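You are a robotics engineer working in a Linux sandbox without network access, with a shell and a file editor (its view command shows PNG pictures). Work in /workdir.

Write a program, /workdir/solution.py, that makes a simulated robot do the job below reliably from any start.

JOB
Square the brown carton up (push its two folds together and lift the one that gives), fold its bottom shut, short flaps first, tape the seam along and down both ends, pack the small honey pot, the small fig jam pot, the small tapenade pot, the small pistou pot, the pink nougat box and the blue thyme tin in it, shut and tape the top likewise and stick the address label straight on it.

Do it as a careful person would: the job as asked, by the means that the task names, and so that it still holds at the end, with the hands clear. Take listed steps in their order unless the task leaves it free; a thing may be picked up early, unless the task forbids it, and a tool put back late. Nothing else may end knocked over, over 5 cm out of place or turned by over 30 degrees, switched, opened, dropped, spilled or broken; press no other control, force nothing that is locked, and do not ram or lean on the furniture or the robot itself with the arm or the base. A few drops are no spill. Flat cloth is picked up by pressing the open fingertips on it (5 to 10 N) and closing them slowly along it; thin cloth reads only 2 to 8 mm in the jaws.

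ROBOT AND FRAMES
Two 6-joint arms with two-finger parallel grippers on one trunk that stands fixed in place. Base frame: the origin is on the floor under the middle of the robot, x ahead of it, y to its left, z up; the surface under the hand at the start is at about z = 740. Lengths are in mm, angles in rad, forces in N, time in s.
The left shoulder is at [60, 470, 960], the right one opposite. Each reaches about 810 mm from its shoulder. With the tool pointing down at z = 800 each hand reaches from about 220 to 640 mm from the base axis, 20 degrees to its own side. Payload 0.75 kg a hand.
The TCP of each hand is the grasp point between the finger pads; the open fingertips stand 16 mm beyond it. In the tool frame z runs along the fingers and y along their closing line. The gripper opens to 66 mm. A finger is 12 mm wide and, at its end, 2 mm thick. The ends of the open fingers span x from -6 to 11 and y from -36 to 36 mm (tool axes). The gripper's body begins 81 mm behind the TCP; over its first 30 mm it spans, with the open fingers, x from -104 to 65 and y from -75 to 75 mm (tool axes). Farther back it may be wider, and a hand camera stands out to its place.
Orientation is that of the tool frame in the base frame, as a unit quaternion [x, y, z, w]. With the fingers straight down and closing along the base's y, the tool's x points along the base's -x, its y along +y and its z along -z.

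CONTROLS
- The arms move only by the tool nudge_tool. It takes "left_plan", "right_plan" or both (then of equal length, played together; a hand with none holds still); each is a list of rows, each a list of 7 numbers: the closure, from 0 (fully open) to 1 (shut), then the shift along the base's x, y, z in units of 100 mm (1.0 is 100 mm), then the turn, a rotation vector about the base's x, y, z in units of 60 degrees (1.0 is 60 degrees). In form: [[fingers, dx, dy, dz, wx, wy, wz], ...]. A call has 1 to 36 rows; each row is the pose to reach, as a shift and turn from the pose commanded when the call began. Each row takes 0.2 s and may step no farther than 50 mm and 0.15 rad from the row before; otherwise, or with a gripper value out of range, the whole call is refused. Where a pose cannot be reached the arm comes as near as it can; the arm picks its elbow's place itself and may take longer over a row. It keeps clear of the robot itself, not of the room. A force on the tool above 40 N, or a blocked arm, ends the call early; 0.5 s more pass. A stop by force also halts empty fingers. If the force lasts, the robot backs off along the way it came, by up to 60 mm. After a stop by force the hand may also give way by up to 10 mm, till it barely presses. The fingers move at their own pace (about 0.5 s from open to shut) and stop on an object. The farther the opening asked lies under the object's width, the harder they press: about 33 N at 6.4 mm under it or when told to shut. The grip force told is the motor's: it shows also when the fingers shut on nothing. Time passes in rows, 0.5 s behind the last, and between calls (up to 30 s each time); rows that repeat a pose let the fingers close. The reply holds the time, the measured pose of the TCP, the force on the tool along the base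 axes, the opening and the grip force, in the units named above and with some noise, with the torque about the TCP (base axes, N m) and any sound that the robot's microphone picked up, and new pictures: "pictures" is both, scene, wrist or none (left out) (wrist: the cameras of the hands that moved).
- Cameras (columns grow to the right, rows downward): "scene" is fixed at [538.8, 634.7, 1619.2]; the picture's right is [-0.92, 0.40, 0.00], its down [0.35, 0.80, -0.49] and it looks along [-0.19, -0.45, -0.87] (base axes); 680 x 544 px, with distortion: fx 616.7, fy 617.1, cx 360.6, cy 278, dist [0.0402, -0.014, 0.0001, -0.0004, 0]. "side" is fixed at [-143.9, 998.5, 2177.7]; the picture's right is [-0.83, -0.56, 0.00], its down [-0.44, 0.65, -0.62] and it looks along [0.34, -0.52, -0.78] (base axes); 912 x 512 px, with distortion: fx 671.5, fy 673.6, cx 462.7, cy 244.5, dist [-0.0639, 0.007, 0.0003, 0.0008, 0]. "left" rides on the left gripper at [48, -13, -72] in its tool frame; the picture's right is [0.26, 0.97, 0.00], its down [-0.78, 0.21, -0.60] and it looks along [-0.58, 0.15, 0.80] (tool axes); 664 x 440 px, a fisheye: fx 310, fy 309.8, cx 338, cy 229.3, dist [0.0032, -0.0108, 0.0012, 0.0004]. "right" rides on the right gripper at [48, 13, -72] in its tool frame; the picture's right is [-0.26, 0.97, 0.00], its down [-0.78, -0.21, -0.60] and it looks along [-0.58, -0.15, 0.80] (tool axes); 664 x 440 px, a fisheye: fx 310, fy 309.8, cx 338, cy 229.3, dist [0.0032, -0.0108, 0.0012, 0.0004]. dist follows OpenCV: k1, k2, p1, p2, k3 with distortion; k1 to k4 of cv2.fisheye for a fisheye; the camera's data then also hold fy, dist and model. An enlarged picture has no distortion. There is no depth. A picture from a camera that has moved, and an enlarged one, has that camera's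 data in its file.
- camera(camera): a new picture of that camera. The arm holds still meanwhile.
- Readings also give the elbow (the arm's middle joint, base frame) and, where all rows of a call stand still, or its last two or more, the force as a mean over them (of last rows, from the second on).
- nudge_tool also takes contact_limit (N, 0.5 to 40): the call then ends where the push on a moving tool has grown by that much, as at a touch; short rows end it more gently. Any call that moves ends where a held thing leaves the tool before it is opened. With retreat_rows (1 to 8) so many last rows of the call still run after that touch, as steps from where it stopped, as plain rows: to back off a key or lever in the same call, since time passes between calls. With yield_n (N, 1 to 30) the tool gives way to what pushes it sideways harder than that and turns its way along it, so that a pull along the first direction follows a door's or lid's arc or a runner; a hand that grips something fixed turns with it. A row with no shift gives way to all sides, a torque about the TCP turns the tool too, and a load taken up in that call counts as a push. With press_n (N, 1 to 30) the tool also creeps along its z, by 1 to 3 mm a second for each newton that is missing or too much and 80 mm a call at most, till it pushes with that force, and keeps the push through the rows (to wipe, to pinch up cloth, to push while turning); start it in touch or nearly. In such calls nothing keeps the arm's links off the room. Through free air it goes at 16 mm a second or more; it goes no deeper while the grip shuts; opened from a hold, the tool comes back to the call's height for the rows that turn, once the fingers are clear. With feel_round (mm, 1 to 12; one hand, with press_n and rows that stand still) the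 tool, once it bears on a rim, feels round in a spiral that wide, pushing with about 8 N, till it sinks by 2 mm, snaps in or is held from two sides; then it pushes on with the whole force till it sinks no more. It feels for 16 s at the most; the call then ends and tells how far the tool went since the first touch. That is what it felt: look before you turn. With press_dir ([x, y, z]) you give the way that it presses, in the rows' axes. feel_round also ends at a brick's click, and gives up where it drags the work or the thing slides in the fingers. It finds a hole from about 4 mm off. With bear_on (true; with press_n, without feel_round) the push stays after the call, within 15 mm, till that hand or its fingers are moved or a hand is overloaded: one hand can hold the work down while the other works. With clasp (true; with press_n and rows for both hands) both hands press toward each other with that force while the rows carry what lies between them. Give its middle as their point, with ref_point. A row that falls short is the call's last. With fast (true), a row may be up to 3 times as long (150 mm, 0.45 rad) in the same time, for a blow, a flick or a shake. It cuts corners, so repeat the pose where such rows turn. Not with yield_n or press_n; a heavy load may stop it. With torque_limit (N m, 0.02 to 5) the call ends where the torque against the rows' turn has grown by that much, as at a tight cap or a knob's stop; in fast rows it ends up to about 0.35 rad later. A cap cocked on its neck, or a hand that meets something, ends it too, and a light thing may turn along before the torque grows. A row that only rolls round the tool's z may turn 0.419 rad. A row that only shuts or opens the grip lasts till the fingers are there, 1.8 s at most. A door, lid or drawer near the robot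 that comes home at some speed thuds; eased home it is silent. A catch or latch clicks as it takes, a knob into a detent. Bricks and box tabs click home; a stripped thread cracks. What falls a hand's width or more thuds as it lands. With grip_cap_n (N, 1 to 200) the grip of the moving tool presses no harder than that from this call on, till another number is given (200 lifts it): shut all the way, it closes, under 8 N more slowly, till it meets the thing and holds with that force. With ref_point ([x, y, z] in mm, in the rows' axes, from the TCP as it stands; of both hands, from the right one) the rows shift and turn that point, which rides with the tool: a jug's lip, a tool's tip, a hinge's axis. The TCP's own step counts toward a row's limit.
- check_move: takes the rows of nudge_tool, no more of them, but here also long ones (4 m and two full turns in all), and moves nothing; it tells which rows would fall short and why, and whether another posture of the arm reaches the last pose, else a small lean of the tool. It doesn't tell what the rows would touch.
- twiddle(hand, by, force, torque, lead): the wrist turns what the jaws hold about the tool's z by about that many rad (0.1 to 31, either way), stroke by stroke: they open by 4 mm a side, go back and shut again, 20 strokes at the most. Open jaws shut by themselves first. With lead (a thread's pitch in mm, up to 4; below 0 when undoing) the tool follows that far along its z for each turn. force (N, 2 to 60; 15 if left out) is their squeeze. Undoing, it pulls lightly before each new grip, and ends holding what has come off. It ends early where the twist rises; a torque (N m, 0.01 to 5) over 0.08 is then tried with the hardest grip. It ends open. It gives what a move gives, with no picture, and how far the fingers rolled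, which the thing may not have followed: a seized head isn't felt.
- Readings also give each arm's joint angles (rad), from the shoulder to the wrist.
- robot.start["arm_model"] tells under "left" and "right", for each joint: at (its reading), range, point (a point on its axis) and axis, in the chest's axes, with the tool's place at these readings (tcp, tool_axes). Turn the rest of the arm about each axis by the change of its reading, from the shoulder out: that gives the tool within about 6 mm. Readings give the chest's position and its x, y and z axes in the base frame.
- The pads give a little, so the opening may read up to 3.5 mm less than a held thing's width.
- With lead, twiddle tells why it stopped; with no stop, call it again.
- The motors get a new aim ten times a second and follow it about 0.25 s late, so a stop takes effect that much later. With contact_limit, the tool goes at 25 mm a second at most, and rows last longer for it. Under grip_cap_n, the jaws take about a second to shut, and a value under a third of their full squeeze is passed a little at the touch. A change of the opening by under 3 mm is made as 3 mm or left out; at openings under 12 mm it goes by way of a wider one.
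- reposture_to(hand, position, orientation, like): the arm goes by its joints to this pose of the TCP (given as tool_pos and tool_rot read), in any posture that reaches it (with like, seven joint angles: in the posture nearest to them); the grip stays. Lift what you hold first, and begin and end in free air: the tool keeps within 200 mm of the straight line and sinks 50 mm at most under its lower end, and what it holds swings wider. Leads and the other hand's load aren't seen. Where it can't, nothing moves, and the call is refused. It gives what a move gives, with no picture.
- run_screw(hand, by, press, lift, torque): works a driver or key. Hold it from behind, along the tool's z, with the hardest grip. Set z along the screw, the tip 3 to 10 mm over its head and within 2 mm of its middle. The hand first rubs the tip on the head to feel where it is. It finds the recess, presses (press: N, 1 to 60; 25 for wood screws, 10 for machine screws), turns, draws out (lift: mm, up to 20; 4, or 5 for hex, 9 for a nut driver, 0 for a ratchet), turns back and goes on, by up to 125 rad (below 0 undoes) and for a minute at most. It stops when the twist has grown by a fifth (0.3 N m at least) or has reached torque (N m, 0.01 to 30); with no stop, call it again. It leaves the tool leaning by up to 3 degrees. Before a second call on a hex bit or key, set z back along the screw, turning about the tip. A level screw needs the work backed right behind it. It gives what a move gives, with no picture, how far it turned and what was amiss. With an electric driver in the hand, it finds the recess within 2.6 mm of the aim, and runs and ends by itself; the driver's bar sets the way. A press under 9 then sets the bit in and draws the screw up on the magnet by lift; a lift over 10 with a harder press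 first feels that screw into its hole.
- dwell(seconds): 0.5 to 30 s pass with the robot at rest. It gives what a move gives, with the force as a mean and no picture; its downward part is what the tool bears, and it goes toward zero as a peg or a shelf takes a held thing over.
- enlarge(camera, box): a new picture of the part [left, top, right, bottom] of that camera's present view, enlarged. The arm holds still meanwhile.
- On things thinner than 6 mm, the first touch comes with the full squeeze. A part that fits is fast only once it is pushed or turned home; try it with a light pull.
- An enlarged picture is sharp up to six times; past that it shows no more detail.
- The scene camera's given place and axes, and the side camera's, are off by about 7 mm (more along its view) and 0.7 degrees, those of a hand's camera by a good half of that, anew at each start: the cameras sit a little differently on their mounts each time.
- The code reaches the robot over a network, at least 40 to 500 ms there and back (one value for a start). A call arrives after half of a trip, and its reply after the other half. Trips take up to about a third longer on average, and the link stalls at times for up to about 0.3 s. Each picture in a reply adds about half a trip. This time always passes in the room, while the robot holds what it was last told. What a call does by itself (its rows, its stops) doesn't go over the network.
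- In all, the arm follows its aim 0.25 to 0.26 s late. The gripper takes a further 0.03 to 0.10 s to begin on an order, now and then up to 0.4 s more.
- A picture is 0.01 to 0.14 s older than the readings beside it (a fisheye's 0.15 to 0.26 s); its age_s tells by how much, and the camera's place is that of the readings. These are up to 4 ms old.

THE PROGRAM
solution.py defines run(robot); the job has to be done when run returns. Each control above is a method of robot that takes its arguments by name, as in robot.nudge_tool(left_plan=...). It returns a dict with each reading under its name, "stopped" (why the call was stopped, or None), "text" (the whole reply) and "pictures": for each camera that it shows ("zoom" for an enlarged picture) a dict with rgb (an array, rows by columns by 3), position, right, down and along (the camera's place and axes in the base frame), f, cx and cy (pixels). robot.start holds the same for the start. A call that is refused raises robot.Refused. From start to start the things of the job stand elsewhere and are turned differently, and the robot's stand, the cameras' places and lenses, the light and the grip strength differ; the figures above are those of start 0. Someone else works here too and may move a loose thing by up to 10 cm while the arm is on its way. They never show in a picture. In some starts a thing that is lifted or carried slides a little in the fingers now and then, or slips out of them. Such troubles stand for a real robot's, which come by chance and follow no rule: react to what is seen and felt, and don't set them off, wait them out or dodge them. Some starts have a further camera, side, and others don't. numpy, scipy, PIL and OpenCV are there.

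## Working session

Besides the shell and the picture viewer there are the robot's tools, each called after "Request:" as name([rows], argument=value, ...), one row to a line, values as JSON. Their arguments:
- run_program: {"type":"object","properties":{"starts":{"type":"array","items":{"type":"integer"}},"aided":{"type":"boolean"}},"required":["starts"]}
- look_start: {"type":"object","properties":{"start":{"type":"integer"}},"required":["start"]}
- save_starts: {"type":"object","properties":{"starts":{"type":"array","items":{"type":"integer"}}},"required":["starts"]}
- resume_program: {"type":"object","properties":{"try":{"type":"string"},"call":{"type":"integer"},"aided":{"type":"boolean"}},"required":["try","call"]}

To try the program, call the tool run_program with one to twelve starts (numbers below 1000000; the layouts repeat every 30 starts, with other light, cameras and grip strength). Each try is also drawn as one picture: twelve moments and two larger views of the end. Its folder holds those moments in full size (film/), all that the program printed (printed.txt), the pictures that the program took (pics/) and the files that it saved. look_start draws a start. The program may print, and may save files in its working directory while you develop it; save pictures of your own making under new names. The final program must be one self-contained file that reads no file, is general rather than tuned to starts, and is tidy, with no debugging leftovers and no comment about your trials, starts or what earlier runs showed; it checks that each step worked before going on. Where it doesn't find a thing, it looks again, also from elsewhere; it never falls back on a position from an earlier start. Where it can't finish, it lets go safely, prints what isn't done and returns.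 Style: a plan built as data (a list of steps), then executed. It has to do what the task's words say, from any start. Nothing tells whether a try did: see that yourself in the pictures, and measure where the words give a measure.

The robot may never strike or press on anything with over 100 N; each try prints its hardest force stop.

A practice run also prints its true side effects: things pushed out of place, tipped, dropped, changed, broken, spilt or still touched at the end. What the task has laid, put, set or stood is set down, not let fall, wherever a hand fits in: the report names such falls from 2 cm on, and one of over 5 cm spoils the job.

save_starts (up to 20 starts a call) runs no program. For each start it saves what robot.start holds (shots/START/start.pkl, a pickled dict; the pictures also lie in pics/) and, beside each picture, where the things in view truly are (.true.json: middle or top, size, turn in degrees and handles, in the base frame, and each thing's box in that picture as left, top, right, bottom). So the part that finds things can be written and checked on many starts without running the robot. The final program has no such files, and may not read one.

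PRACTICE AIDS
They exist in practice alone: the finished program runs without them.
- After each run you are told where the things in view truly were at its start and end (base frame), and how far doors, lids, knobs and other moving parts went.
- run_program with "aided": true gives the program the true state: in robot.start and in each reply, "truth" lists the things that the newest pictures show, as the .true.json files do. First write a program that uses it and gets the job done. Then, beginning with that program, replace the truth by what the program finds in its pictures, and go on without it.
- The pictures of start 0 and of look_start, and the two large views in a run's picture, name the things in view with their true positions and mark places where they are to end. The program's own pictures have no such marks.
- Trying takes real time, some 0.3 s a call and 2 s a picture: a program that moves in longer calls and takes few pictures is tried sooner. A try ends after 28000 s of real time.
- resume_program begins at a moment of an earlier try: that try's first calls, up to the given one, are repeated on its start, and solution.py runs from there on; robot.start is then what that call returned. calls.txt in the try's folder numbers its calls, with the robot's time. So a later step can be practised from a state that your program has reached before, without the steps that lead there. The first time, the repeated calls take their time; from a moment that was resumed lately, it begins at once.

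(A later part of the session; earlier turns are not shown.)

```bash
cd /workdir && cat lib/e_view.py lib/f_eyes.py
```

```text
# ---------------------------------------------------------------- the carton in a picture

def card_edges(carton):
    """Points on the rims of both faces of every piece of card: the piece's number, and place, along and outward in its own axes."""
    pieces, parts = [], []
    for k, (_, _, (x, y, z)) in enumerate(carton.boxes()):
        for face in (-z, z):
            parts.append(polygon([(-x, -y, face), (x, -y, face), (x, y, face), (-x, y, face)], 11))
            parts[-1][2, :, 2] = np.sign(face)
            pieces += [k] * parts[-1].shape[1]
    return np.array(pieces), np.concatenate(parts, 1)


def placed(boxes, pieces, edges):
    """Such edges in the base frame."""
    middles, axes = (np.array([b[k] for b in boxes])[pieces] for k in (0, 1))
    out = np.einsum('nij,knj->kni', axes, edges)
    out[0] += middles
    return out


def outline(view, boxes, pieces, edges):
    """Which of the edges show as a piece's contour, the ways outward from them, and which of them have no card behind them."""
    eye, (points, along, corner) = view.camera[0], placed(boxes, pieces, edges)
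    out = unit(np.cross(points - eye, along))
    out *= np.sign((out * corner).sum(1))[:, None]
    own = placed(boxes, pieces, edges[[0, 2]] * [[[1, 1, 1]], [[0, 0, 1]]])[1]
    contour = ((out * own).sum(1) > 0) & ((out * (corner - own)).sum(1) > 0)
    behind = np.min([cast(eye, unit(points + d * out - eye), boxes) for d in (1, 5)], 0) - norm(points - eye)
    seen = contour & (behind > 25)
    return seen, np.stack([points, along, out])[:, seen], np.isinf(behind[seen])


def card_colour(view, boxes):
    """A likeness for card in this picture's light, taken from where the boxes are expected."""
    uv = view.project(np.vstack([box_skin((middle, axes, .8 * half)) for middle, axes, half in boxes]))
    rgb = sample(view.rgb, uv)
    hue, saturation, _ = hsv(np.vstack([rgb[brown(rgb) * sample(view.free, uv) > .9], [190, 150, 100]]))
    usual, palest = np.median(hue), np.percentile(saturation, 20)

    def like(rgb):
        hue, saturation, value = hsv(rgb)
        return ramp(hue - usual, -7, -3.5) * ramp(hue - usual, 26, 14) * ramp(saturation / palest, .5, .75) * ramp(value, 15, 30)

    return like


def fit_carton(view, carton, like, reaches):
    """Move the carton and its open flaps until its contours lie on those in the picture. Gives it and the share that does."""
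    pieces, edges = card_edges(carton)
    loose, shares = [name for name in FLAPS if carton.flaps[name] != 90], []
    slack = 4 if carton.lower == 0 and carton.axes[2, 2] < .5 else 1

    def make(x):
        return carton.but(carton.middle[:2] + x[:2], rot(Z, x[2]) @ carton.axes, x[3], **dict(zip(loose, x[4:])))

    def measure(x, reach):
        seen, shown, outer = outline(view, make(x).boxes(), pieces, edges)
        shares.append(Match(view, shown[:, outer], like, reach).share)
        use = outer | (reach < 9)
        match, use = Match(view, shown[:, use], like, reach), np.flatnonzero(seen)[use]
        return lambda x: match.misfit(placed(make(x).boxes(), pieces[use], edges[:1, use])[0])

    x = vec(0, 0, 0, carton.skew, *[carton.flaps[name] for name in loose])
    x = refine(x, vec(20, 20, 8, slack, *[2] * len(loose)), measure, reaches, x * [1, 1, 1, slack > 1, *[1] * len(loose)])
    return make(x), shares[-1]


def flap_angle(view, carton, like, name):
    """A flap's angle: the given one, unless its contour is missing there and clear at another."""
    pieces, edges = card_edges(carton)
    own = (pieces == 4 + 2 * FLAPS.index(name)) & (edges[0, :, 1] > -FLAP / 2)

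    def fit(angle):
        match = Match(view, outline(view, carton.but(**{name: angle}).boxes(), pieces[own], edges[:, own])[1], like, 3)
        return match.hits / max(match.count, 8), angle

    share, angle = fit(carton.flaps[name])
    if angle == 90 or share > .25:
        return angle
    return max([(.6, angle)] + [fit(a) for a in np.arange(-20, 85, 1.5)])[1]


def place_carton(view, carton):
    """The carton as the picture shows it, starting from how it is expected; None if it is not seen clearly."""
    reaches, like = (22, 16, 11, 8, 6, 4, 3, 3), card_colour(view, carton.boxes())
    best, share = fit_carton(view, carton, like, reaches)
    if share < .74:
        _, edges, outer = outline(view, carton.boxes(), *card_edges(carton))
        edges = edges[:, outer]
        edges[0, :, :2] -= carton.middle[:2]
        place, _ = search([view], edges, like, vec(*carton.middle[:2], 0), (110, 110, 24), 14)
        other, other_share = fit_carton(view, carton.but(place, rot(Z, place[2]) @ carton.axes), like, reaches)
        best = other if other_share > share + .1 else best
    best, share = fit_carton(view, best.but(**{name: flap_angle(view, best, like, name) for name in FLAPS}), like, reaches[3:])
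    return best if share > .74 else None


# ---------------------------------------------------------------- the flat carton and the tape gun in a picture

def fit_edges(view, edges, like, place, span, width):
    """A thing's place near the given one, from its edges as a function of the place; None if too few of them are found."""
    def measure(x, reach):
        own = edges(x)
        matches.append(Match(view, moved(own, x), like, reach))
        return lambda x: matches[-1].misfit(moved(own, x)[0])

    matches = []
    found, _ = search([view], edges(place), like, place, span, width)
    found = refine(found, vec(15, 15, 8), measure, (16, 12, 8, 6, 4, 3, 3))
    fit_edges.share = matches[-1].share, matches[-1].count
    return found if matches[-1].share > .62 and matches[-1].count > 25 else None


def place_flat(view, place):
    return fit_edges(view, lambda _: FLAT_EDGES, card_colour(view, flat_boxes(place)), place, (110, 110, 30), 14)


def contour(eye, corners):
    """The edge points of a convex body's outline as seen from an eye."""
    middle = corners.mean(0)
    seen = (corners - eye) @ aim(middle - eye, X + Y)
    hull = corners[cv2.convexHull(np.float32(1000 * seen[:, :2] / seen[:, 2:]), returnPoints=False)[:, 0]]
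    parts = []
    for a, b in zip(hull, np.roll(hull, -1, 0)):
        count = round(norm(b - a) / 5)
        for p in a + np.outer((np.arange(count) + .5) / max(count, 1), b - a):
            out = unit(np.cross(p - eye, b - a))
            parts.append([p, unit(b - a), out * np.sign(out @ (p - middle))])
    return np.stack(parts, 1)


def red(rgb):
    hue, saturation, value = hsv(rgb)
    return ramp(abs(hue + 2), 22, 14) * ramp(saturation, .08, .2) * ramp(value, 25, 45)


GUN_RED = [np.array([(x, 33 + y * a, GUN_LEVEL + z * b) for x in (-292, -165.7) for y, z in ((11, 12), (8.6, 17.9), (2.8, 20.3))
                     for a in (-1, 1) for b in (-1, 1)]), RING * 37.8 + vec(-105.7, 60, GUN_LEVEL + 26.8)]


def place_gun(view, place, span):
    """The gun's place, from its red handle and hub."""
    def edges(place):
        origin, axes = frame(place, 0)
        return np.concatenate([contour((view.camera[0] - origin) @ axes, part) for part in GUN_RED], 1)

    return fit_edges(view, edges, red, place, span, 7)


# ---------------------------------------------------------------- labels, and the goods by their labels

def colours(rgb):
    """Red against green, yellow against blue and, counting less, brightness; a change of light only shifts these."""
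    return np.log(rgb + 12) @ np.float32([[1, .5, .2], [-1, .5, .2], [0, -1, .2]])


def label_fits(view, place, level, span, half, ground, contrast, pixel, step):
    """Search a level plane for a white rectangle on a ground whose colour differs from it by this contrast.
    Gives the best separate fits as (correlation, place)."""
    size = norm(vec(*half)) + 18
    r, n = int(size / pixel), int(span[0] / pixel)
    x, y = np.meshgrid(*[np.arange(-n - r, n + r + 1) * pixel] * 2)
    uv = view.project(np.stack([x + place[0], y + place[1], 0 * x + level], -1))
    blur = pixel * view.focus[0] / norm(view.camera[0] - vec(*place[:2], level)) / 3
    rgb = cv2.morphologyEx(sample(cv2.GaussianBlur(view.rgb, (0, 0), blur), uv), cv2.MORPH_CLOSE, np.ones((int(2.3 / pixel + .5) * 2 + 1,) * 2))
    free, image = sample(view.free, uv), colours(rgb)
    layers = [free * layer for layer in (1, image @ np.float32(unit(contrast)), (image ** 2).sum(-1), *np.moveaxis(image, -1, 0))]
    x, y = (a[n:n + 2 * r + 1, n:n + 2 * r + 1] for a in (x, y))
    turns, scores = place[2] + np.arange(-span[2], span[2] + .1, step), []
    for turn in turns:
        u, v = x * cos(turn) + y * sin(turn), y * cos(turn) - x * sin(turn)
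        label = np.float32(ramp(np.maximum(abs(u) - half[0], abs(v) - half[1]), pixel, -pixel))
        mask = np.maximum(label, np.float32(ramp(ground(u, v), 0, -2 * pixel)))
        area, total, squares, *sums = (cv2.matchTemplate(layer, mask, cv2.TM_CCORR) + 1e-3 for layer in layers)
        inner, inner_total = (cv2.matchTemplate(layer, label, cv2.TM_CCORR) for layer in layers[:2])
        spread = np.maximum(squares - sum(s * s for s in sums) / area, 0) + mask.sum() * .02 ** 2
        scores.append((total * inner / area - inner_total) * np.sqrt(abs(area) / mask.sum() / spread / np.maximum(inner - inner ** 2 / area, 1)))
    best, turn = np.max(scores, 0), turns[np.argmax(scores, 0)]
    peaks = np.argwhere(best == cv2.dilate(best, np.ones((r, r))))
    return sorted(((best[j, i], (place[0] + (i - n) * pixel, place[1] + (j - n) * pixel, turn[j, i])) for j, i in peaks), reverse=True)


def find_labels(view, place, level, span, half, ground, contrast, count):
    """The likeliest places of such a label, searched coarsely and then finely."""
    pixel = np.sqrt(norm(vec(*half))) / 2.4
    return [label_fits(view, rough, level, (2 * pixel, 2 * pixel, 9), half, ground, contrast, pixel / 3.5, 1.5)[0]
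            for _, rough in label_fits(view, place, level, span, half, ground, contrast, pixel, 9)[:count]]


LID_CONTRAST = {'honey pot': (9, 138, -29), 'fig jam pot': (49, -32, -38), 'tapenade pot': (7, 3, -73), 'pistou pot': (-49, 25, -40),
                'nougat box': (18, 4, -6), 'thyme tin': (-31, -47, -13)}
LID_LABEL = {'nougat box': (14, 18), 'thyme tin': (12.5, 20)}


def place_good(view, name, place, span, foot):
    """The place of one of the goods that stands at this height; a pot has no heading."""
    size, half = GOODS[name], LID_LABEL.get(name, (18.5, 10.5))
    x, y = size[:2] / 2
    rim = np.stack([RING * 23.7, RING]) if size is POT else polygon([(-x, -y, 0), (x, -y, 0), (x, y, 0), (-x, y, 0)], 5)[[0, 2]]

    def top(u, v):
        return np.hypot(u, v) - 23 if size is POT else np.maximum(abs(u) - x, abs(v) - y) + 1

    def judge(score, found):
        """The correlation, marked down unless a rim lies round the label, and label and top have their colours."""
        origin, axes = frame(found, foot + size[2])
        uv = [view.project(origin + p @ axes.T) for p in (rim[0] - 3.5 * rim[1], rim[0] + 3.5 * rim[1], RING * [half[0] - 4, half[1] - 3, 0])]
        inside, outside, label = (colours(sample(view.rgb, p)) for p in uv)
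        label = np.median(label, 0)
        contrast = np.median(inside[abs(rim[1][:, int(size is POT)]) > .6], 0) - label + 1e-6
        return score * (ramp(np.percentile(norm(inside - outside), 35), .03, .15) * ramp(unit(contrast) @ unit(LID_CONTRAST[name]), .78, .88)
                        * ramp(abs(label[0] - .07), .33, .21) * ramp(abs(label[1] - .2), .45, .3) * ramp(sample(view.free, uv[0]).mean(), .5, .8))

    fits = find_labels(view, vec(*place[:2], 0), foot + size[2], (span, span, 90), half, top, LID_CONTRAST[name], 1 + span // 40)
    score, found = max((judge(*fit), fit[1]) for fit in fits)
    place_good.score = score
    return vec(*found) * [1, 1, size is not POT] if score > (.5 if span > 50 else .35) else None


def place_label(view, place, span, level=LABEL_TOP):
    """The address label's place: on its dark feeder or, at another level, on the carton."""
    def feeder(u, v):
        return np.maximum(abs(u - 28) - 59, abs(v) - 60) - 2

    def card(u, v):
        return np.maximum(abs(u) - LABEL_HALF[0] - 16, abs(v) - LABEL_HALF[1] - 10)

    ground, contrast = (feeder, (0, -.2, -1)) if level == LABEL_TOP else (card, (.4, 1, -.6))
    for score, found in sorted(find_labels(view, place, level, span, LABEL_HALF, ground, contrast, 3), reverse=True):
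        points, _, out = moved(polygon([(x * LABEL_HALF[0], y * LABEL_HALF[1], level) for x, y in ((-1, -1), (1, -1), (1, 1), (-1, 1))]), found)
        uv = view.project(points - 4 * out), view.project(points + 4 * out)
        edge = (sample(view.rgb, uv[0]) - sample(view.rgb, uv[1]))[:, 2] > 10
        place_label.score = score, (edge * sample(view.free, uv[1])).mean()
        if score > .45 and (edge * sample(view.free, uv[1])).mean() > .62:
            return vec(*found)
    return None


# ---------------------------------------------------------------- the tape

def roller_aside(view, carton, x, z, expected):
    """How far the gun's roller, z above the carton, lies beside the seam, by its black rim; as expected if that is not seen."""
    arc = np.array([(-12.3 * cos(a), -25, RIM + 2 + ROLLER + z + 12.3 * sin(a)) for a in range(-32, 65, 8)])
    grid = np.stack(np.meshgrid(x + np.arange(-14, 14.1, .7), np.arange(-25, 25.1, .7), 0), -1).reshape(-1, 1, 3)
    light = np.log(view.rgb[..., 0] + 12)
    inner, rim, outer = (sample(light, view.project(carton.middle + (grid + arc + y * Y) @ carton.axes.T)) for y in (3.5, 0, -4))
    score = np.clip(np.minimum(inner, outer) - rim, -.2, .8).mean(1)
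    roller_aside.score = score.max(), grid[score.argmax(), 0]
    return grid[score.argmax(), 0, 1] if score.max() > .25 else expected


def is_taped(view, carton, part):
    """True if both edges of a strip of tape are seen all along the seam, or well down the near or the far wall; else None."""
    if part == 'seam':
        line, facing = [vec(x, 0, RIM + 2) for x in range(-80, 81, 10)], Z
    else:
        facing = X if part == 'far' else -X
        line = [(LONG + CARD) * facing + (RIM - z) * Z for z in range(8, 37, 4)]
    if unit(view.camera[0] - carton.at(*line[0])) @ carton.axes @ facing < .12:
        return None
    uv = view.project(carton.middle + (np.array(line)[:, None] + np.outer(np.arange(-47, 48), Y)) @ carton.axes.T)
    image, free = cv2.blur(colours(sample(view.rgb, uv))[..., :2], (5, 1)), sample(view.free, uv)
    step = (image[:, 8:] - image[:, :-8]) * (free[:, 8:] * free[:, :-8])[..., None]
    edges = np.sqrt(np.maximum(-(step[:, :-48] * step[:, 48:]).sum(-1), 0))
    strip = cv2.dilate(edges, np.ones((1, 9)))[:, np.minimum(edges, .15).sum(0).argmax()]
    return True if (strip < .045).sum() <= (part == 'seam') else None

# ---------------------------------------------------------------- finding things

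def flat_edges():
    """The outline of the flat carton's upper layer, with the slots between its flaps."""
    half = [(42, 105.4), (42, 102.3), (138.5, 102.3), (138.5, -82.2), (48, -82.2), (48, -88.3), (142.3, -88.3),
            (142.3, -292.7), (45.5, -292.7), (45.5, -295.5)]
    return polygon([(x, y, TABLE + np.interp(y, (-85, 105), (13.5, 7))) for x, y in [(-x, y) for x, y in half] + half[::-1]], 8)


def finger_edges():
    """The two edges that the hand's camera sees of each open finger, in the tool's frame."""
    t = np.linspace(.12, 1, 14)[:, None]
    lines = (vec(4.96, 29.98, 12), vec(-4.14, 32.35, -14), -X - Y), (vec(11.6, 31.16, 12), vec(17.14, 41.55, -14), X + Y)
    return np.concatenate([np.stack([a + (b - a) * t, unit(b - a) + 0 * t, out + 0 * t]) * [1, s, 1] for a, b, out in lines for s in (-1, 1)], 1)


FLAT_EDGES, FINGER_EDGES = flat_edges(), finger_edges()
ARM_SPREAD = vec(1, 1, 1, 2, 2, 4, 4, 4, 4, .4, .4, .4, .4, .4, .4, .2, .2, .2)


def fit_camera(view, camera, edges, like, spread):
    """Shift and turn a camera until the edges lie on those in its picture. Gives the change and the match."""
    view, found = copy.copy(view), []

    def nudged(x):
        return camera[0] + x[:3], expm(np.radians(x[3:])) @ camera[1]

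    def measure(x, reach):
        view.camera = nudged(x)
        found.append(Match(view, edges, like, reach))
        return lambda x: found[-1].misfit(edges[0], nudged(x))

    x = refine(np.zeros(6), spread, measure, (25, 18, 12, 8, 5, 3, 3))
    return x, found[-1]


def camera_mount(views):
    """How a hand's camera is off its given place, from where it sees the open fingers."""
    view = copy.copy(views[0])
    view.rgb, view.free = np.mean([v.rgb for v in views], 0), np.ones_like(view.free)
    return fit_camera(view, view.mount, FINGER_EDGES, dark, vec(2.6, 2.6, 2.6, .15, .15, .15))[0]


def find_flat(view, place, span):
    """The flat carton's rough place, and its outline in this picture."""
    place, _ = search([view], FLAT_EDGES, brown, place, span, 14)
    return place, fit_camera(view, view.camera, moved(FLAT_EDGES, place), brown, vec(20, 20, 20, 4, 4, 4))[1]


def calibration(matches, mounts, place):
    """The errors of both arms and the flat carton's place that explain all views of it, and each view's misfit."""
    def misfits(x):
        points, errors = moved(FLAT_EDGES, x[36:])[0], dict(zip(HANDS, (x[:18], x[18:36])))
        return [m.misfit(points, m.view.pose(errors[m.view.arm.name])) for m in matches]

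    x = np.r_[np.zeros(12), mounts['left'], np.zeros(12), mounts['right'], place]
    x = refine(x, np.r_[ARM_SPREAD, ARM_SPREAD, 50, 50, 20], lambda *_: lambda x: np.concatenate(misfits(x)), (200, 60, 20, 6, 3, 3))
    return dict(zip(HANDS, (x[:18], x[18:36]))), x[36:], np.array([np.median(abs(r)) for r in misfits(x)])


# Views of the flat carton that tell the joints' errors apart: azimuth, elevation, distance, roll, wrist posture.
CALIBRATION_VIEWS = [(140, 55, 260, 150, 0), (200, 35, 390, 90, 0), (110, 40, 340, 120, 0), (120, 45, 390, 15, 0),
                     (130, 35, 410, -105, 1), (90, 40, 390, 165, 1), (80, 35, 400, -75, 1)]


class Eyes(Rig):
    """Takes the hands' cameras to where they see things, and keeps what is known of these."""

    def __init__(self, robot):
        super().__init__(robot)
        self.flat = self.carton = self.gun = self.label = None
        self.goods, self.packed, self.guesses = {}, {}, []

    def viewpoint(self, hand, point, azimuth, elevation, distance, roll, pitch=24):
        """The pose from which a hand's camera looks at a point; the azimuth runs from ahead round the hand's own side."""
        s = SIDE[hand]
        away = vec(cos(elevation) * cos(azimuth), s * cos(elevation) * sin(azimuth), sin(elevation))
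        R = aim(-away, Z) @ rot(Z, roll * s) @ rot(Y, pitch)
        return point + away * distance - R @ vec(48, 0, -72), R, 0

    def view(self, hand):
        self.call('dwell', seconds=.5)
        return View(self.arms[hand], self.arms[OTHER[hand]], self.call('camera', camera=hand)['pictures'][hand])

    def look(self, hand, point, azimuth, elevation, distance):
        """A view of a point from about this direction, from a place that is easy to get to."""
        arm, options = self.arms[hand], []
        for a, e, roll in product((0, -20, 20, -45, 45), (0, -12, 12, -24), range(0, 360, 30)):
            pose = self.viewpoint(hand, point, azimuth + a, elevation + e, distance, roll, 18)
            try:
                postures = arm.joints(*pose[:2])
            except Trouble:
                continue
            options += [(abs(a) / 30 + abs(e) / 12 + abs(sin(roll)) / 2 + norm(q - arm.q) / 2, wrist, q, pose) for wrist, q in enumerate(postures)
                        if (q > LIMITS[:, 0] + .15).all() and (q < LIMITS[:, 1] - .15).all() and abs(q[4]) > .3 and .75 < q[2] < 2.6]
        boxes = self.obstacles(hand)
        for _, wrist, q, pose in sorted(options, key=lambda o: o[0]):
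            if arm.room(q[None], boxes, 66).min() > 28:
                self.travel(hand, pose, wrist=wrist)
                return self.view(hand)
        raise Trouble(f'the {hand} hand has no place to look from')

    def find(self, what, measure, hand, point, azimuth, elevation, distance):
        """Look from one direction after another till measure makes something of a view."""
        for turn, rise, farther in ((0, 0, 1), (-55, -10, 1.1), (50, -15, 1.1), (0, 15, 1.4), (-80, -25, 1.4)):
            try:
                found = measure(self.look(hand, point, azimuth + turn, min(elevation + rise, 88), distance * farther))
            except Trouble:
                continue
            if found is not None:
                return found
        raise Trouble(f'{what} is not to be seen')

    def calibrate(self):
        """Find the flat carton and use it as the target that shows how the arms' readings are off."""
        self.things['unknown'] = [box((150, -1000, TABLE), (1100, 1000, TABLE + 90))]
        place, span = vec(420, 95, 5), (110, 110, 30)
        place, _ = find_flat(self.view('right'), place, span)
        matches, mounts = [], {}
        for hand in HANDS[::-1]:
            views = []
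            for *where, wrist in CALIBRATION_VIEWS:
                origin, axes = frame(place)
                try:
                    self.travel(hand, self.viewpoint(hand, origin - 95 * axes[:, 1], *where), wrist=wrist)
                except Trouble:
                    continue
                views.append(self.view(hand))
                match = find_flat(views[-1], place, (110, 110, 30))[1]
                if match.share > .45:
                    matches.append(match)
            if sum(m.view.arm.name == hand for m in matches) < 4:
                raise Trouble(f'the {hand} camera did not see the flat carton')
            mounts[hand] = camera_mount(views)
            self.travel(hand, self.viewpoint(hand, vec(450, 380 * SIDE[hand], 770), 180, 75, 300, 180))
        errors, self.flat, misfits = calibration(matches, mounts, place)
        if np.sort(misfits)[-2] > 1.6:
            raise Trouble('the views of the flat carton disagree')
        for hand, arm in self.arms.items():
            arm.errors = errors[hand]
            arm.goal = arm.pose()
        self.things['carton'] = flat_boxes(self.flat)

    def survey(self):
        """Find the label on its feeder, the tape gun, and the goods on their board."""
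        self.label = self.find('the label', lambda view: place_label(view, vec(500, -290, 0), (130, 110, 35)), 'right', vec(500, -285, LABEL_TOP), 180, 70, 420)
        self.things['feeder'] = feeder_boxes(self.label)
        self.see_gun(self.label + vec(80, -190, 0), (110, 80, 35), 380)
        for name in GOODS:
            if name not in self.goods:
                self.see_good(name, np.mean([*self.goods.values()], 0) if self.goods else vec(430, 410, 0), 420)
        middle, size, turn = cv2.minAreaRect(np.float32([place[:2] for place in self.goods.values()]))
        half = vec(*size) / 2 + 45
        self.things['board'] = [box((*-half, 0), (*half, BOARD - TABLE), *frame((*middle, turn)))]
        del self.things['unknown']

    def expect(self, carton):
        self.carton, self.things['carton'] = carton, carton.boxes()
        return carton

    def see_flat(self):
        origin, axes = frame(self.flat)
        self.flat = self.find('the flat carton', lambda view: place_flat(view, self.flat), 'right', origin - 95 * axes[:, 1], 150, 58, 330)
        self.things['carton'] = flat_boxes(self.flat)
        return self.flat

    def see_carton(self, hand):
        point = vec(*self.carton.middle[:2], (TABLE + max(b[0][2] for b in self.carton.boxes()) + 55) / 2)

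        def measure(view):
            return next(filter(None, (place_carton(view, guess) for guess in [self.carton, *self.guesses])), None)

        self.expect(self.find('the carton', measure, hand, point, 125, 50, 420))
        self.guesses = []
        return self.carton

    def see_gun(self, place, span, distance):
        origin, axes = frame(place, GUN_LEVEL)
        self.gun = self.find('the tape gun', lambda view: place_gun(view, place, span), 'right', origin + axes @ vec(-160, 40, 0), 150, 65, distance)
        self.things['gun'] = gun_boxes(self.gun)

    def see_good(self, name, place, distance):
        """Find one of the goods near a place, and note where the others are that are not packed yet."""
        def measure(view):
            seen = {other: place_good(view, other, self.goods.get(other, place), 120 if other in self.goods else 200, BOARD)
                    for other in GOODS if other not in self.packed}
            for other, found in seen.items():
                if found is not None:
                    self.goods[other], self.things[other] = found, [good_box(other, found)]
            return seen[name]

        return self.find(f'the {name}', measure, 'left', vec(*place[:2], BOARD + 30), 170, 70, distance)
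```

```bash
cd /workdir && cat lib/c_rig.py lib/z_dev.py; cat t58.py t60.py
```

```text
# ---------------------------------------------------------------- moving both arms

class Rig:
    """Moves the arms by their true poses. A waypoint is (position, axes[, closure[, push]]); None keeps a part as it is."""

    def __init__(self, robot):
        self.robot, self.last = robot, {}
        self.arms = {h: Arm(h) for h in HANDS}
        self.things = {'table': [box((150, -1000, 600), (1100, 1000, TABLE))],
                       'stand': [box((-200, -620, 700), (165, 620, 833)), box((-290, -60, 833), (-180, 60, 1700))],
                       'shoulders': [box((-65, -65, -127), (65, 65, 30), arm.shoulder) for arm in self.arms.values()],
                       'card': [box((650, -400, TABLE), (900, 200, 1050))]}
        self.note(robot.start)
        self.forget_goals(HANDS)

    def note(self, reply):
        self.last.update(reply)
        for h, arm in self.arms.items():
            R = Rotation.from_quat(self.last[h + '_tool_rot']).as_matrix()
            arm.q = arm.read_joints(vec(*self.last[h + '_tool_pos']), R, np.delete(self.last[h + '_joint angles'], 2))
            arm.gap = self.last[h + '_finger_gap']

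    def call(self, name, **args):
        try:
            reply = getattr(self.robot, name)(**args)
        except self.robot.Refused as why:
            raise Trouble(f'{name} was refused: {why}')
        self.note(reply)
        return reply

    def move(self, name, ends, **args):
        """Call a control that takes the hands to these commanded poses. Notes a stop, and a load that has left the fingers."""
        gaps, reply = {h: self.arms[h].gap for h in ends}, self.call(name, **args)
        stopped = reply['stopped'] or 'out of reach' * ('out of reach' in reply['text'])
        for h, command in ends.items():
            self.arms[h].command = command
        if stopped:
            self.call('dwell', seconds=1)
            self.forget_goals(ends)
            for h in ends:
                if self.arms[h].gap < gaps[h] - 8:
                    self.arms[h].unload()
            raise Trouble(f'a move was stopped: {stopped}')

    def forget_goals(self, hands):
        for h in hands:
            arm = self.arms[h]
            arm.command, arm.goal, arm.push = arm.read_pose(arm.q), arm.pose(), NO_PUSH

    def obstacles(self, hand=None, but=()):
        boxes = [b for name, boxes in self.things.items() if name not in but for b in boxes]
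        return boxes + (self.arms[OTHER[hand]].boxes() if hand else [])

    def ease(self, hand, poses, but=()):
        """How well a hand can follow these poses: 0 at best, less the nearer it gets to things or to its joints' ends."""
        arm = self.arms[hand]
        try:
            Q = arm.follow(poses, arm.posture_for(poses))
        except Trouble:
            return -99
        room = arm.room(Q, self.obstacles(but=('table', *but)), 66 * (1 - poses[0][2])).min()
        margins = vec(np.minimum(Q - LIMITS[:, 0], LIMITS[:, 1] - Q).min(), abs(Q[:, 4]).min(), Q[:, 2].min() - .45,
                      1.7 - abs(np.diff(Q, axis=0, prepend=Q[:1])).max(), room / 40)
        return -(np.maximum(0, .4 - margins) ** 2).sum()

    def travel(self, hand, *poses, wrist=None):
        """Go round everything to the first pose, in a posture that suits the others too."""
        arm, grip = self.arms[hand], poses[0][2]
        if grip > arm.grip:
            self.go(**{hand: (None, None, grip)})
        arm.sense[:], arm.trim[:] = 0, 0
        goal = arm.posture_for(poses) if wrist is None else arm.joints(*poses[0][:2])[wrist]
        way = arm.route(goal, self.obstacles(hand))
        while way:
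            p = arm.pose(np.linspace(arm.q, way[0], 15))[0]
            if norm(p - np.linspace(p[0], p[-1], 15)).max() > 130 or p[:, 2].min() < min(p[0, 2], p[-1, 2]) - 30:
                way.insert(0, (arm.q + way[0]) / 2)
                continue
            q = arm.lead(way.pop(0))
            p, R = arm.read_pose(q)
            self.move('reposture_to', {hand: (p, R)}, hand=hand, position=p.tolist(),
                      orientation=Rotation.from_matrix(R).as_quat().tolist(), like=np.insert(q, 2, 0).tolist())
            arm.goal, arm.push = arm.pose(), NO_PUSH
        arm.goal = poses[0][:2]
        if grip < arm.grip:
            self.go(**{hand: (None, None, grip)})

    def rows(self, ways, step, turn, start='goal'):
        """Cut the hands' waypoints into rows that are played together."""
        now = {h: (*getattr(self.arms[h], start), self.arms[h].grip, self.arms[h].push) for h in ways}
        rows = {h: [] for h in ways}
        for k in range(max(map(len, ways.values()))):
            to, turns, n = {}, {}, 1
            for h, way in ways.items():
                w = (*way[min(k, len(way) - 1)], None, None)
                to[h] = tuple(old if new is None else new for old, new in zip(now[h], w))
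                turns[h] = logm(to[h][1] @ now[h][1].T)
                n = max(n, norm(to[h][0] - now[h][0]) / step, np.degrees(norm(turns[h])) / turn, norm(to[h][3] - now[h][3]) / 3)
            for h in ways:
                (p, R, _, push), n = now[h], np.ceil(n)
                rows[h] += [(p + (to[h][0] - p) * t, expm(turns[h] * t) @ R, to[h][2], push + (to[h][3] - push) * t)
                            for t in np.arange(1, n + 1) / n]
            now = to
        return rows

    def go(self, step=25, turn=6, hold=0, limits=None, **ways):
        """Move through waypoints on straight lines."""
        rows = self.rows({h: w if isinstance(w, list) else [w] for h, w in ways.items()}, step, turn)
        commands = {}
        for h in ways:
            arm, commands[h] = self.arms[h], []
            rows[h] += rows[h][-1:] * hold
            q = arm.joints(*arm.goal, arm.q)
            for p, R, grip, push in rows[h]:
                q, old = arm.joints(p, R, q), q
                arm.sense = np.clip(arm.sense + (q - old) / np.radians(.04), -1, 1)
                commands[h].append((*arm.read_pose(arm.lead(q, push)), grip))
        self.watch(rows)
        commands = self.rows(commands, 48, 8.3, 'command')
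        for first in range(0, len(commands[h]), 36):
            plans, ends = {}, {}
            for h in ways:
                arm, part = self.arms[h], commands[h][first:first + 36]
                plans[h + '_plan'] = [[float(grip), *((p - arm.command[0]) / 100).tolist(),
                                       *(logm(R @ arm.command[1].T) / np.radians(60)).tolist()] for p, R, grip, _ in part]
                ends[h], arm.grip = part[-1][:2], part[-1][2]
            self.move('nudge_tool', ends, **plans, **(limits or {}))
        for h in ways:
            self.arms[h].goal, self.arms[h].push = rows[h][-1][:2], rows[h][-1][3]

    def watch(self, rows):
        pass

    def shift(self, hand, by, grip=None, **options):
        self.go(**{hand: (self.arms[hand].goal[0] + by, None, grip, NO_PUSH)}, **options)

    def lag(self, hand, point=(0, 0, 0)):
        """Where a point of the tool is, from where it was sent: a hand that meets something stays behind."""
        (p, R), (goal, axes) = self.arms[hand].pose(), self.arms[hand].goal
        return p - goal + (R - axes) @ point

    def withdraw(self, hand):
        """Let go of anything but a load, and draw the hand back along its fingers or upward till it is clear."""
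        arm, boxes, options = self.arms[hand], self.obstacles(hand), []
        p, R = arm.pose()
        squeezing = not len(arm.cargo) and arm.gap > 66 * (1 - arm.grip) + 1
        self.go(**{hand: (p, R, max(0, 1 - (arm.gap + 12) / 66) if squeezing else arm.grip, NO_PUSH)}, hold=2)
        for way in (-R[:, 2], unit(1.01 * Z - R[:, 2]), Z):
            poses, room = [], []
            while len(poses) < 12 and (not room or room[-1] < 35):
                pose = (p + 20 * way * len(poses), R)
                try:
                    room.append(arm.room(arm.follow([pose], arm.q), boxes).min())
                except Trouble:
                    break
                poses.append(pose)
            options.append((min(room[1:] or room) + min(room[-1], 35) - len(room) / 4, poses[-1]))
        self.go(**{hand: max(options, key=lambda o: o[0])[1]}, step=12)

    def settle(self, *hands):
        """Take out what the hands are off their goals in free air."""
        for h in hands:
            arm = self.arms[h]
            arm.trim += .8 * (arm.q - arm.joints(*arm.goal, arm.q))
        self.go(**{h: (None, None) for h in hands})


import pickle, time, traceback
np.set_printoptions(precision=1, suppress=True, linewidth=200)
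V = vec
def I(a): return str(np.round(np.array(a, float)).astype(int).tolist()).replace(' ', '')
class Dev(Job):
    class Blank: camera = (X, EYE3)
    def __init__(s, robot):
        s.n = 0; s.log = {}; s.metas = {}; s.top = False; s.gauge = np.zeros(3); s.step = 0; s.known = {}; s.tag = ''; s.trace = []
        Job.__init__(s, robot); s.note({})
        if STATE:
            arms = STATE.pop('arms'); s.__dict__.update(STATE)
            for h in HANDS: s.arms[h].__dict__.update(arms[h])
            s.note({})
    def note(s, r):
        Job.note(s, r); T = s.last.get('truth') or []
        s.now = {t['name']: t for t in (T['things'] if isinstance(T, dict) else T)}; s.known.update(s.now)
    def call(s, name, **k):
        r = Job.call(s, name, **k); s.n += 1
        extra = [l for l in r['text'].split('\n') if l and not l.startswith(('stops so far', 'stopped in', 'clock', 'left_', 'right_', 'chest', 'left joints', 'right joints'))]
        s.trace.append(dict(n=s.n, step=s.step, name=name, t=s.last['clock'], extra=extra, truth=s.now, goal={h: a.goal for h, a in s.arms.items()}, lag={h: s.lag(h) for h in HANDS}, pose={h: a.pose() for h, a in s.arms.items()}, gap={h: a.gap for h, a in s.arms.items()}, force={h: s.last[h + '_ft_force'] for h in HANDS}, torque={h: s.last[h + '_ft_torque'] for h in HANDS}, rlag=s.lag('right', -GUN_HOLD @ GUN_GRIP), grasp={h: s.last[h + '_grasp_force'] for h in HANDS}))
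        if r['stopped']: print(f'#{s.n} STOPPED', end=' ')
        return r
    def go(s, *a, **k):
        Job.go(s, *a, **k); s.trace[-1].update(lag={h: s.lag(h) for h in HANDS}, rlag=s.lag('right', -GUN_HOLD @ GUN_GRIP))
    def lag(s, *a): return np.zeros(3) if DRY else Job.lag(s, *a)
    def save(s):
        s.log[s.n] = pickle.dumps({**{k: v for k, v in s.__dict__.items() if k not in ('robot', 'guesses', 'last', 'log', 'metas', 'trace', 'arms', 'carton', 'now')}, 'carton': s.carton and s.carton.__dict__, 'arms': {h: a.__dict__ for h, a in s.arms.items()}})
        if not DRY: pickle.dump(s.log, open('states.pkl', 'wb')); pickle.dump(s.metas, open('metas.pkl', 'wb')); pickle.dump(s.trace, open('trace.pkl', 'wb'))
    def view(s, hand):
        s.call('dwell', seconds=.5); pic = s.call('camera', camera=hand)['pictures'][hand]
        s.metas[s.n] = dict(h=hand, tag=s.tag, step=s.step, pic={k: v for k, v in pic.items() if k != 'rgb'}, truth=s.now, gauge=s.gauge, top=s.top, flat=s.flat, gun=s.gun, label=s.label, goods=dict(s.goods),
                            carton=s.carton and dict(s.carton.__dict__), **{k: {h: getattr(a, k) for h, a in s.arms.items()} for k in ('q', 'gap', 'errors', 'cargo', 'grip')})
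        return Dev.Blank() if DRY else View(s.arms[hand], s.arms[OTHER[hand]], pic)
    def watch(s, rows):
        if not DRY: return
        Qs = {h: s.arms[h].follow(rows[h], s.arms[h].q) for h in rows}
        for h, Q in Qs.items():
            a = s.arms[h]; gap = 66 * (1 - rows[h][-1][2]) if not len(a.cargo) else 30; w = {}
            if ((Q < LIMITS[:, 0] + .03) | (Q > LIMITS[:, 1] - .03)).any() or abs(Q[:, 4]).min() < .25 or Q[:, 2].min() < .72 or abs(np.diff(Q, axis=0, prepend=a.q[None])).max() > .5: NEAR.append((s.step, h[0], 'LIMIT', int(np.degrees(min(np.minimum(Q - LIMITS[:, 0], LIMITS[:, 1] - Q).min(), abs(Q[:, 4]).min() - .25, Q[:, 2].min() - .72))), s.n, I(np.degrees(Q[[0, -1]]))))
            for name, bs in s.things.items():
                if name not in SKIP and name != PLAN[s.step][2].get('name') and (name, PLAN[s.step][1]) != ('gun', 'take_gun'):
                    d = a.room(Q, bs, gap).min()
                    if d < 8: NEAR.append((s.step, h[0], name, round(d), s.n, ''))
            o = OTHER[h]; d = min(a.room(Q[k:k + 1], s.arms[o].boxes(Qs[o][k] if o in Qs else None), gap).min() for k in range(0, len(Q), 2))
            if d < 12 and PLAN[s.step][1] != 'tape': NEAR.append((s.step, h[0], 'arm', round(d), s.n, ''))
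    # ---- truth in the calibrated frame
    def point(s, p): return rot(Z, s.gauge[2]) @ V(*p) + V(*s.gauge[:2], 0)
    def place(s, name, turn=0, off=(0, 0, 0)):
        t = s.known[name]; a = t['yaw'] + turn + s.gauge[2]; return V(*(s.point(t['centre']) + rot(Z, a) @ off)[:2], a)
    def true_carton(s, k):
        ends = ('top', 'bottom') if s.top else ('bottom', 'top'); W = dict(left='front', right='back', far='right' if s.top else 'left', near='left' if s.top else 'right'); T = s.now
        def make(x): return k.but(k.middle[:2] + x[:2], rot(Z, x[2]) @ k.axes, x[3])
        def res(x):
            c = make(x); r = [x / 1000]
            for n, w in W.items():
                t = T.get('brown carton' + (f' {w} wall' if w != 'front' else ''))
                if t: r.append(c.wall(n)[0] - s.point(t['centre']))
                for e, end in zip((1, -1), ends):
                    t = T.get(f'brown carton {w} {end} flap')
                    if t: r.append(c.flap(n, 0, e)[0] - s.point(t['pivot']))
            return np.concatenate(r)
        o = least_squares(res, np.zeros(4)); c = make(o.x)
        return c.but(**{n: T[f'brown carton {w} {ends[0]} flap']['now'] for n, w in W.items() if f'brown carton {w} {ends[0]} flap' in T}), o.x, abs(o.fun).max(), len(o.fun) // 3 - 1
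    def calibrate(s):
        if DRY:
            s.things['unknown'] = []; s.flat = s.place('brown carton', 90); s.things['carton'] = flat_boxes(s.flat); return
        s.tag = 'cal'; Job.calibrate(s)
        if not s.known: return
        t = s.place('brown carton', 90); s.gauge[2] = s.flat[2] - t[2]; s.gauge[:2] = s.flat[:2] - s.point(V(*t[:2], 0))[:2]
    def look(s, hand, *a):
        s.tag = 'look'; return Job.look(s, hand, *a)
    def other_end(s): Job.other_end(s); s.top = True
    def true_good(s, n):
        name = [m for m in s.known if n in m][0]; t = s.known[name]; p = s.place(name, 90 * (t['size'][0] < t['size'][1])); p[2] *= GOODS[n] is not POT; return p
def noted(tag, *args):
    if not DRY: m = G.metas[G.n]; m['tag'] = tag; m.setdefault('asked', []).append((tag, *args))
def near(p, place, span): return p if (abs(p - place)[:2] <= np.broadcast_to(span, 3)[:2]).all() else None
REAL = dict(flat=place_flat, carton=place_carton, gun=place_gun, label=place_label, good=place_good, tape=is_taped, aside=roller_aside)
def report(what, f, name, true, lim=(5, 5, 2.5)):
    if f is None: print(f'({what} unseen #{G.n})', end=' ')
    elif any(name in n for n in G.now):
        e = f - true(); e[2] = wrap(e[2], 180)
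        if (abs(e) > lim).any(): print(f'({what} err {I(e)} #{G.n})', end=' ')
    return f
def place_flat(view, place):
    noted('flat', place)
    return place if DRY else report('flat', REAL['flat'](view, place), 'carton back wall', lambda: G.place('brown carton', 90))
def place_carton(view, carton):
    noted('carton')
    if DRY: return carton
    c = REAL['carton'](view, carton)
    if c is None: print(f'(carton unseen #{G.n})', end=' '); return c
    d = np.r_[(c.middle - carton.middle)[:2], np.degrees(logm(c.axes @ carton.axes.T))[2], c.skew, [c.flaps[n] - carton.flaps[n] for n in FLAPS]]
    if (abs(d) > (20, 20, 5, 8, 9, 9, 6, 6)).any(): print(f'(carton off {I(d)})', end=' ')
    if G.now:
        t, x, r, n = G.true_carton(c); e = np.r_[-x[:3], c.skew - x[3], [c.flaps[n] - t.flaps[n] for n in FLAPS]]
        if n > 2 and (r > 6 or (abs(e) > (5, 6.5, 2.2, 4, 9, 9, 7, 7)).any()): print(f'(carton err {I(e)} res {r:.0f} #{G.n})', end=' ')
    return c
def place_gun(view, place, span):
    noted('gun', place, span)
    if not DRY: return report('gun', REAL['gun'](view, place, span), 'tape gun', lambda: G.place('red tape gun', 0, (141.5, -50.5, 0)), (8, 8, 2.5))
    if 'red tape gun' not in G.known: G.known['red tape gun'] = dict(centre=V(*G.known['address label']['centre']) + (-52 - 40 * (SN % 3 - 1), -141, 0), yaw=0)
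    return G.place('red tape gun', 0, (141.5, -50.5, 0))
def place_label(view, place, span, level=LABEL_TOP):
    noted('label', place, span, level)
    if DRY: return G.place('address label', 90) if level == LABEL_TOP else place
    f = report('label', REAL['label'](view, place, span, level), 'address label', lambda: G.place('address label', 90))
    if level != LABEL_TOP and f is not None: print('label', I(f - place), end=' ')
    return f
def place_good(view, name, place, span, foot):
    noted('good', name, place, span, foot)
    if DRY: return V(*place[:2], 0) if foot != BOARD else G.true_good(name)
    f = REAL['good'](view, name, place, span, foot)
    if f is None and span > 50 and name != PLAN[G.step][2].get('name'): return f
    if f is not None and foot != BOARD and norm(f[:2] - place[:2]) > 8: print(f'(in {I(f[:2] - place[:2])})', end=' ')
    return report(name, f, name, lambda: G.true_good(name), (5, 5, 4))
def is_taped(view, carton, part):
    noted('tape', part); ok = DRY or REAL['tape'](view, carton, part)
    if not ok: print(f'({part} unseen #{G.n})', end=' ')
    return ok
def roller_aside(view, carton, x, z, e):
    noted('roller', x, z)
    if DRY: return 6
    y = REAL['aside'](view, carton, x, z, e); sc, p = roller_aside.score; k = G.now.get('red tape gun'); t = ''
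    if k:
        R = G.arms['right'].pose()[1] @ GUN_GRIP.T; h = G.point(k['handles'][0]); d = unit(G.point(k['centre']) - h); w = unit(R[:, 2] - d * (R[:, 2] @ d)); u = rot(w, -10.36) @ d
        t = I((h + 234.5 * u - 33.5 * np.cross(w, u) - carton.at(0, 0, RIM + 14)) @ carton.axes)
    print(f'roller{I(p[:2])}{t}{sc:.2f}', end=' '); return y
NEAR = []; SKIP = ('carton', 'table')
def run(robot):
    global G
    G = g = Dev(robot)
    if isinstance(g.carton, dict): k = Carton((0, 0), EYE3); k.__dict__.update(g.carton); g.carton = k
    if STATE and 'holding' not in STATE: g.holding = PLAN[g.step][1] in ('take_gun', 'tape')
    try:
        for g.step in range(g.step, min(LAST + 1, len(PLAN))):
            g.save(); print(f'{g.step}#{g.n}', end=' ')
            if not g.attempt(*PLAN[g.step]):
                print('\nDRY TROUBLE' if DRY else 'GAVE UP', g.step, g.n); g.give_up(); g.n += .5; return
        g.step += 1; print(f'[end] #{g.n} {g.last["clock"]:.0f}s')
    finally: g.save()
# t58.py RUN starts : roller in the TRUE carton frame during the far leg (all tapings)
from st import *
run=int(sys.argv[1])
for s in map(int,sys.argv[2].split(',')):
  T=pickle.load(open(f'runs/{run:03d}_start{s}/trace.pkl','rb')); S=pickle.load(open(f'runs/{run:03d}_start{s}/states.pkl','rb'))
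  for step in (9,25):
    n0=[n for n in S if pickle.loads(S[n])['step']==step]
    if not n0: continue
    g=state(run,s,n0[0]); c=g.carton; pt=g.point; R_=[t for t in T if t['step']==step and t['name']=='nudge_tool']; out=[]
    for i,t in enumerate(R_):
        if t['gap']['right']<24.5 or t['gap']['right']>35: out.append(None); continue
        k=t['truth'].get('red tape gun'); p,R=t['pose']['right']; G=R@GUN_GRIP.T; g.now=t['truth']
        if not k: continue
        tc,x,r,n=g.true_carton(c)
        h=pt(k['handles'][0]); d=unit(pt(k['centre'])-h); w=unit(G[:,2]-d*(G[:,2]@d)); u=rot(w,-10.36)@d; r=h+234.5*u-33.5*np.cross(w,u); uu=G.T@u
        q=(r-tc.at(0,0,RIM+14))@tc.axes
        out.append(I([*q,np.degrees(np.arctan2(uu[1],uu[0])),np.degrees(np.arcsin(u@tc.axes[:,1]))])+'r'*sum(e.count('rip') for e in t['extra'] if 'heard' in e)+'S'*any('snap' in e for e in t['extra']))
    line=[]
    for o in out+[None]:
        if o: line.append(o)
        elif line:
            if len(sys.argv)>3 or line[0][1]!='-': print(run,s,step,'F%.0f'%R_[0].get('grasp',{'right':0})['right'],*line[:3])
            line=[]
# t60.py RUN S first last : every call, with carton truth
from tr import *
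for c in trace(int(sys.argv[1]),int(sys.argv[2])):
    if int(sys.argv[3])<=c['n']<=int(sys.argv[4]) and c['name'] not in('dwell',):
        T=c['truth']; k=T.get('brown carton',{}); fl=' '.join(sorted(n.split()[2][0]+'=%.0f'%t['now'] for n,t in T.items() if 'flap' in n and abs(t['now'])>1.5 and ('top' in n)==(c['step']>13)))
        print(c['n'],c['name'][:3],*[I(c['pose'][h][0])+I(c['lag'][h])*int(norm(c["lag"][h])>5) for h in HANDS],I([*k['centre'][:2],k['yaw']]) if k else '',fl,*[e[:60] for e in c['extra']])
```

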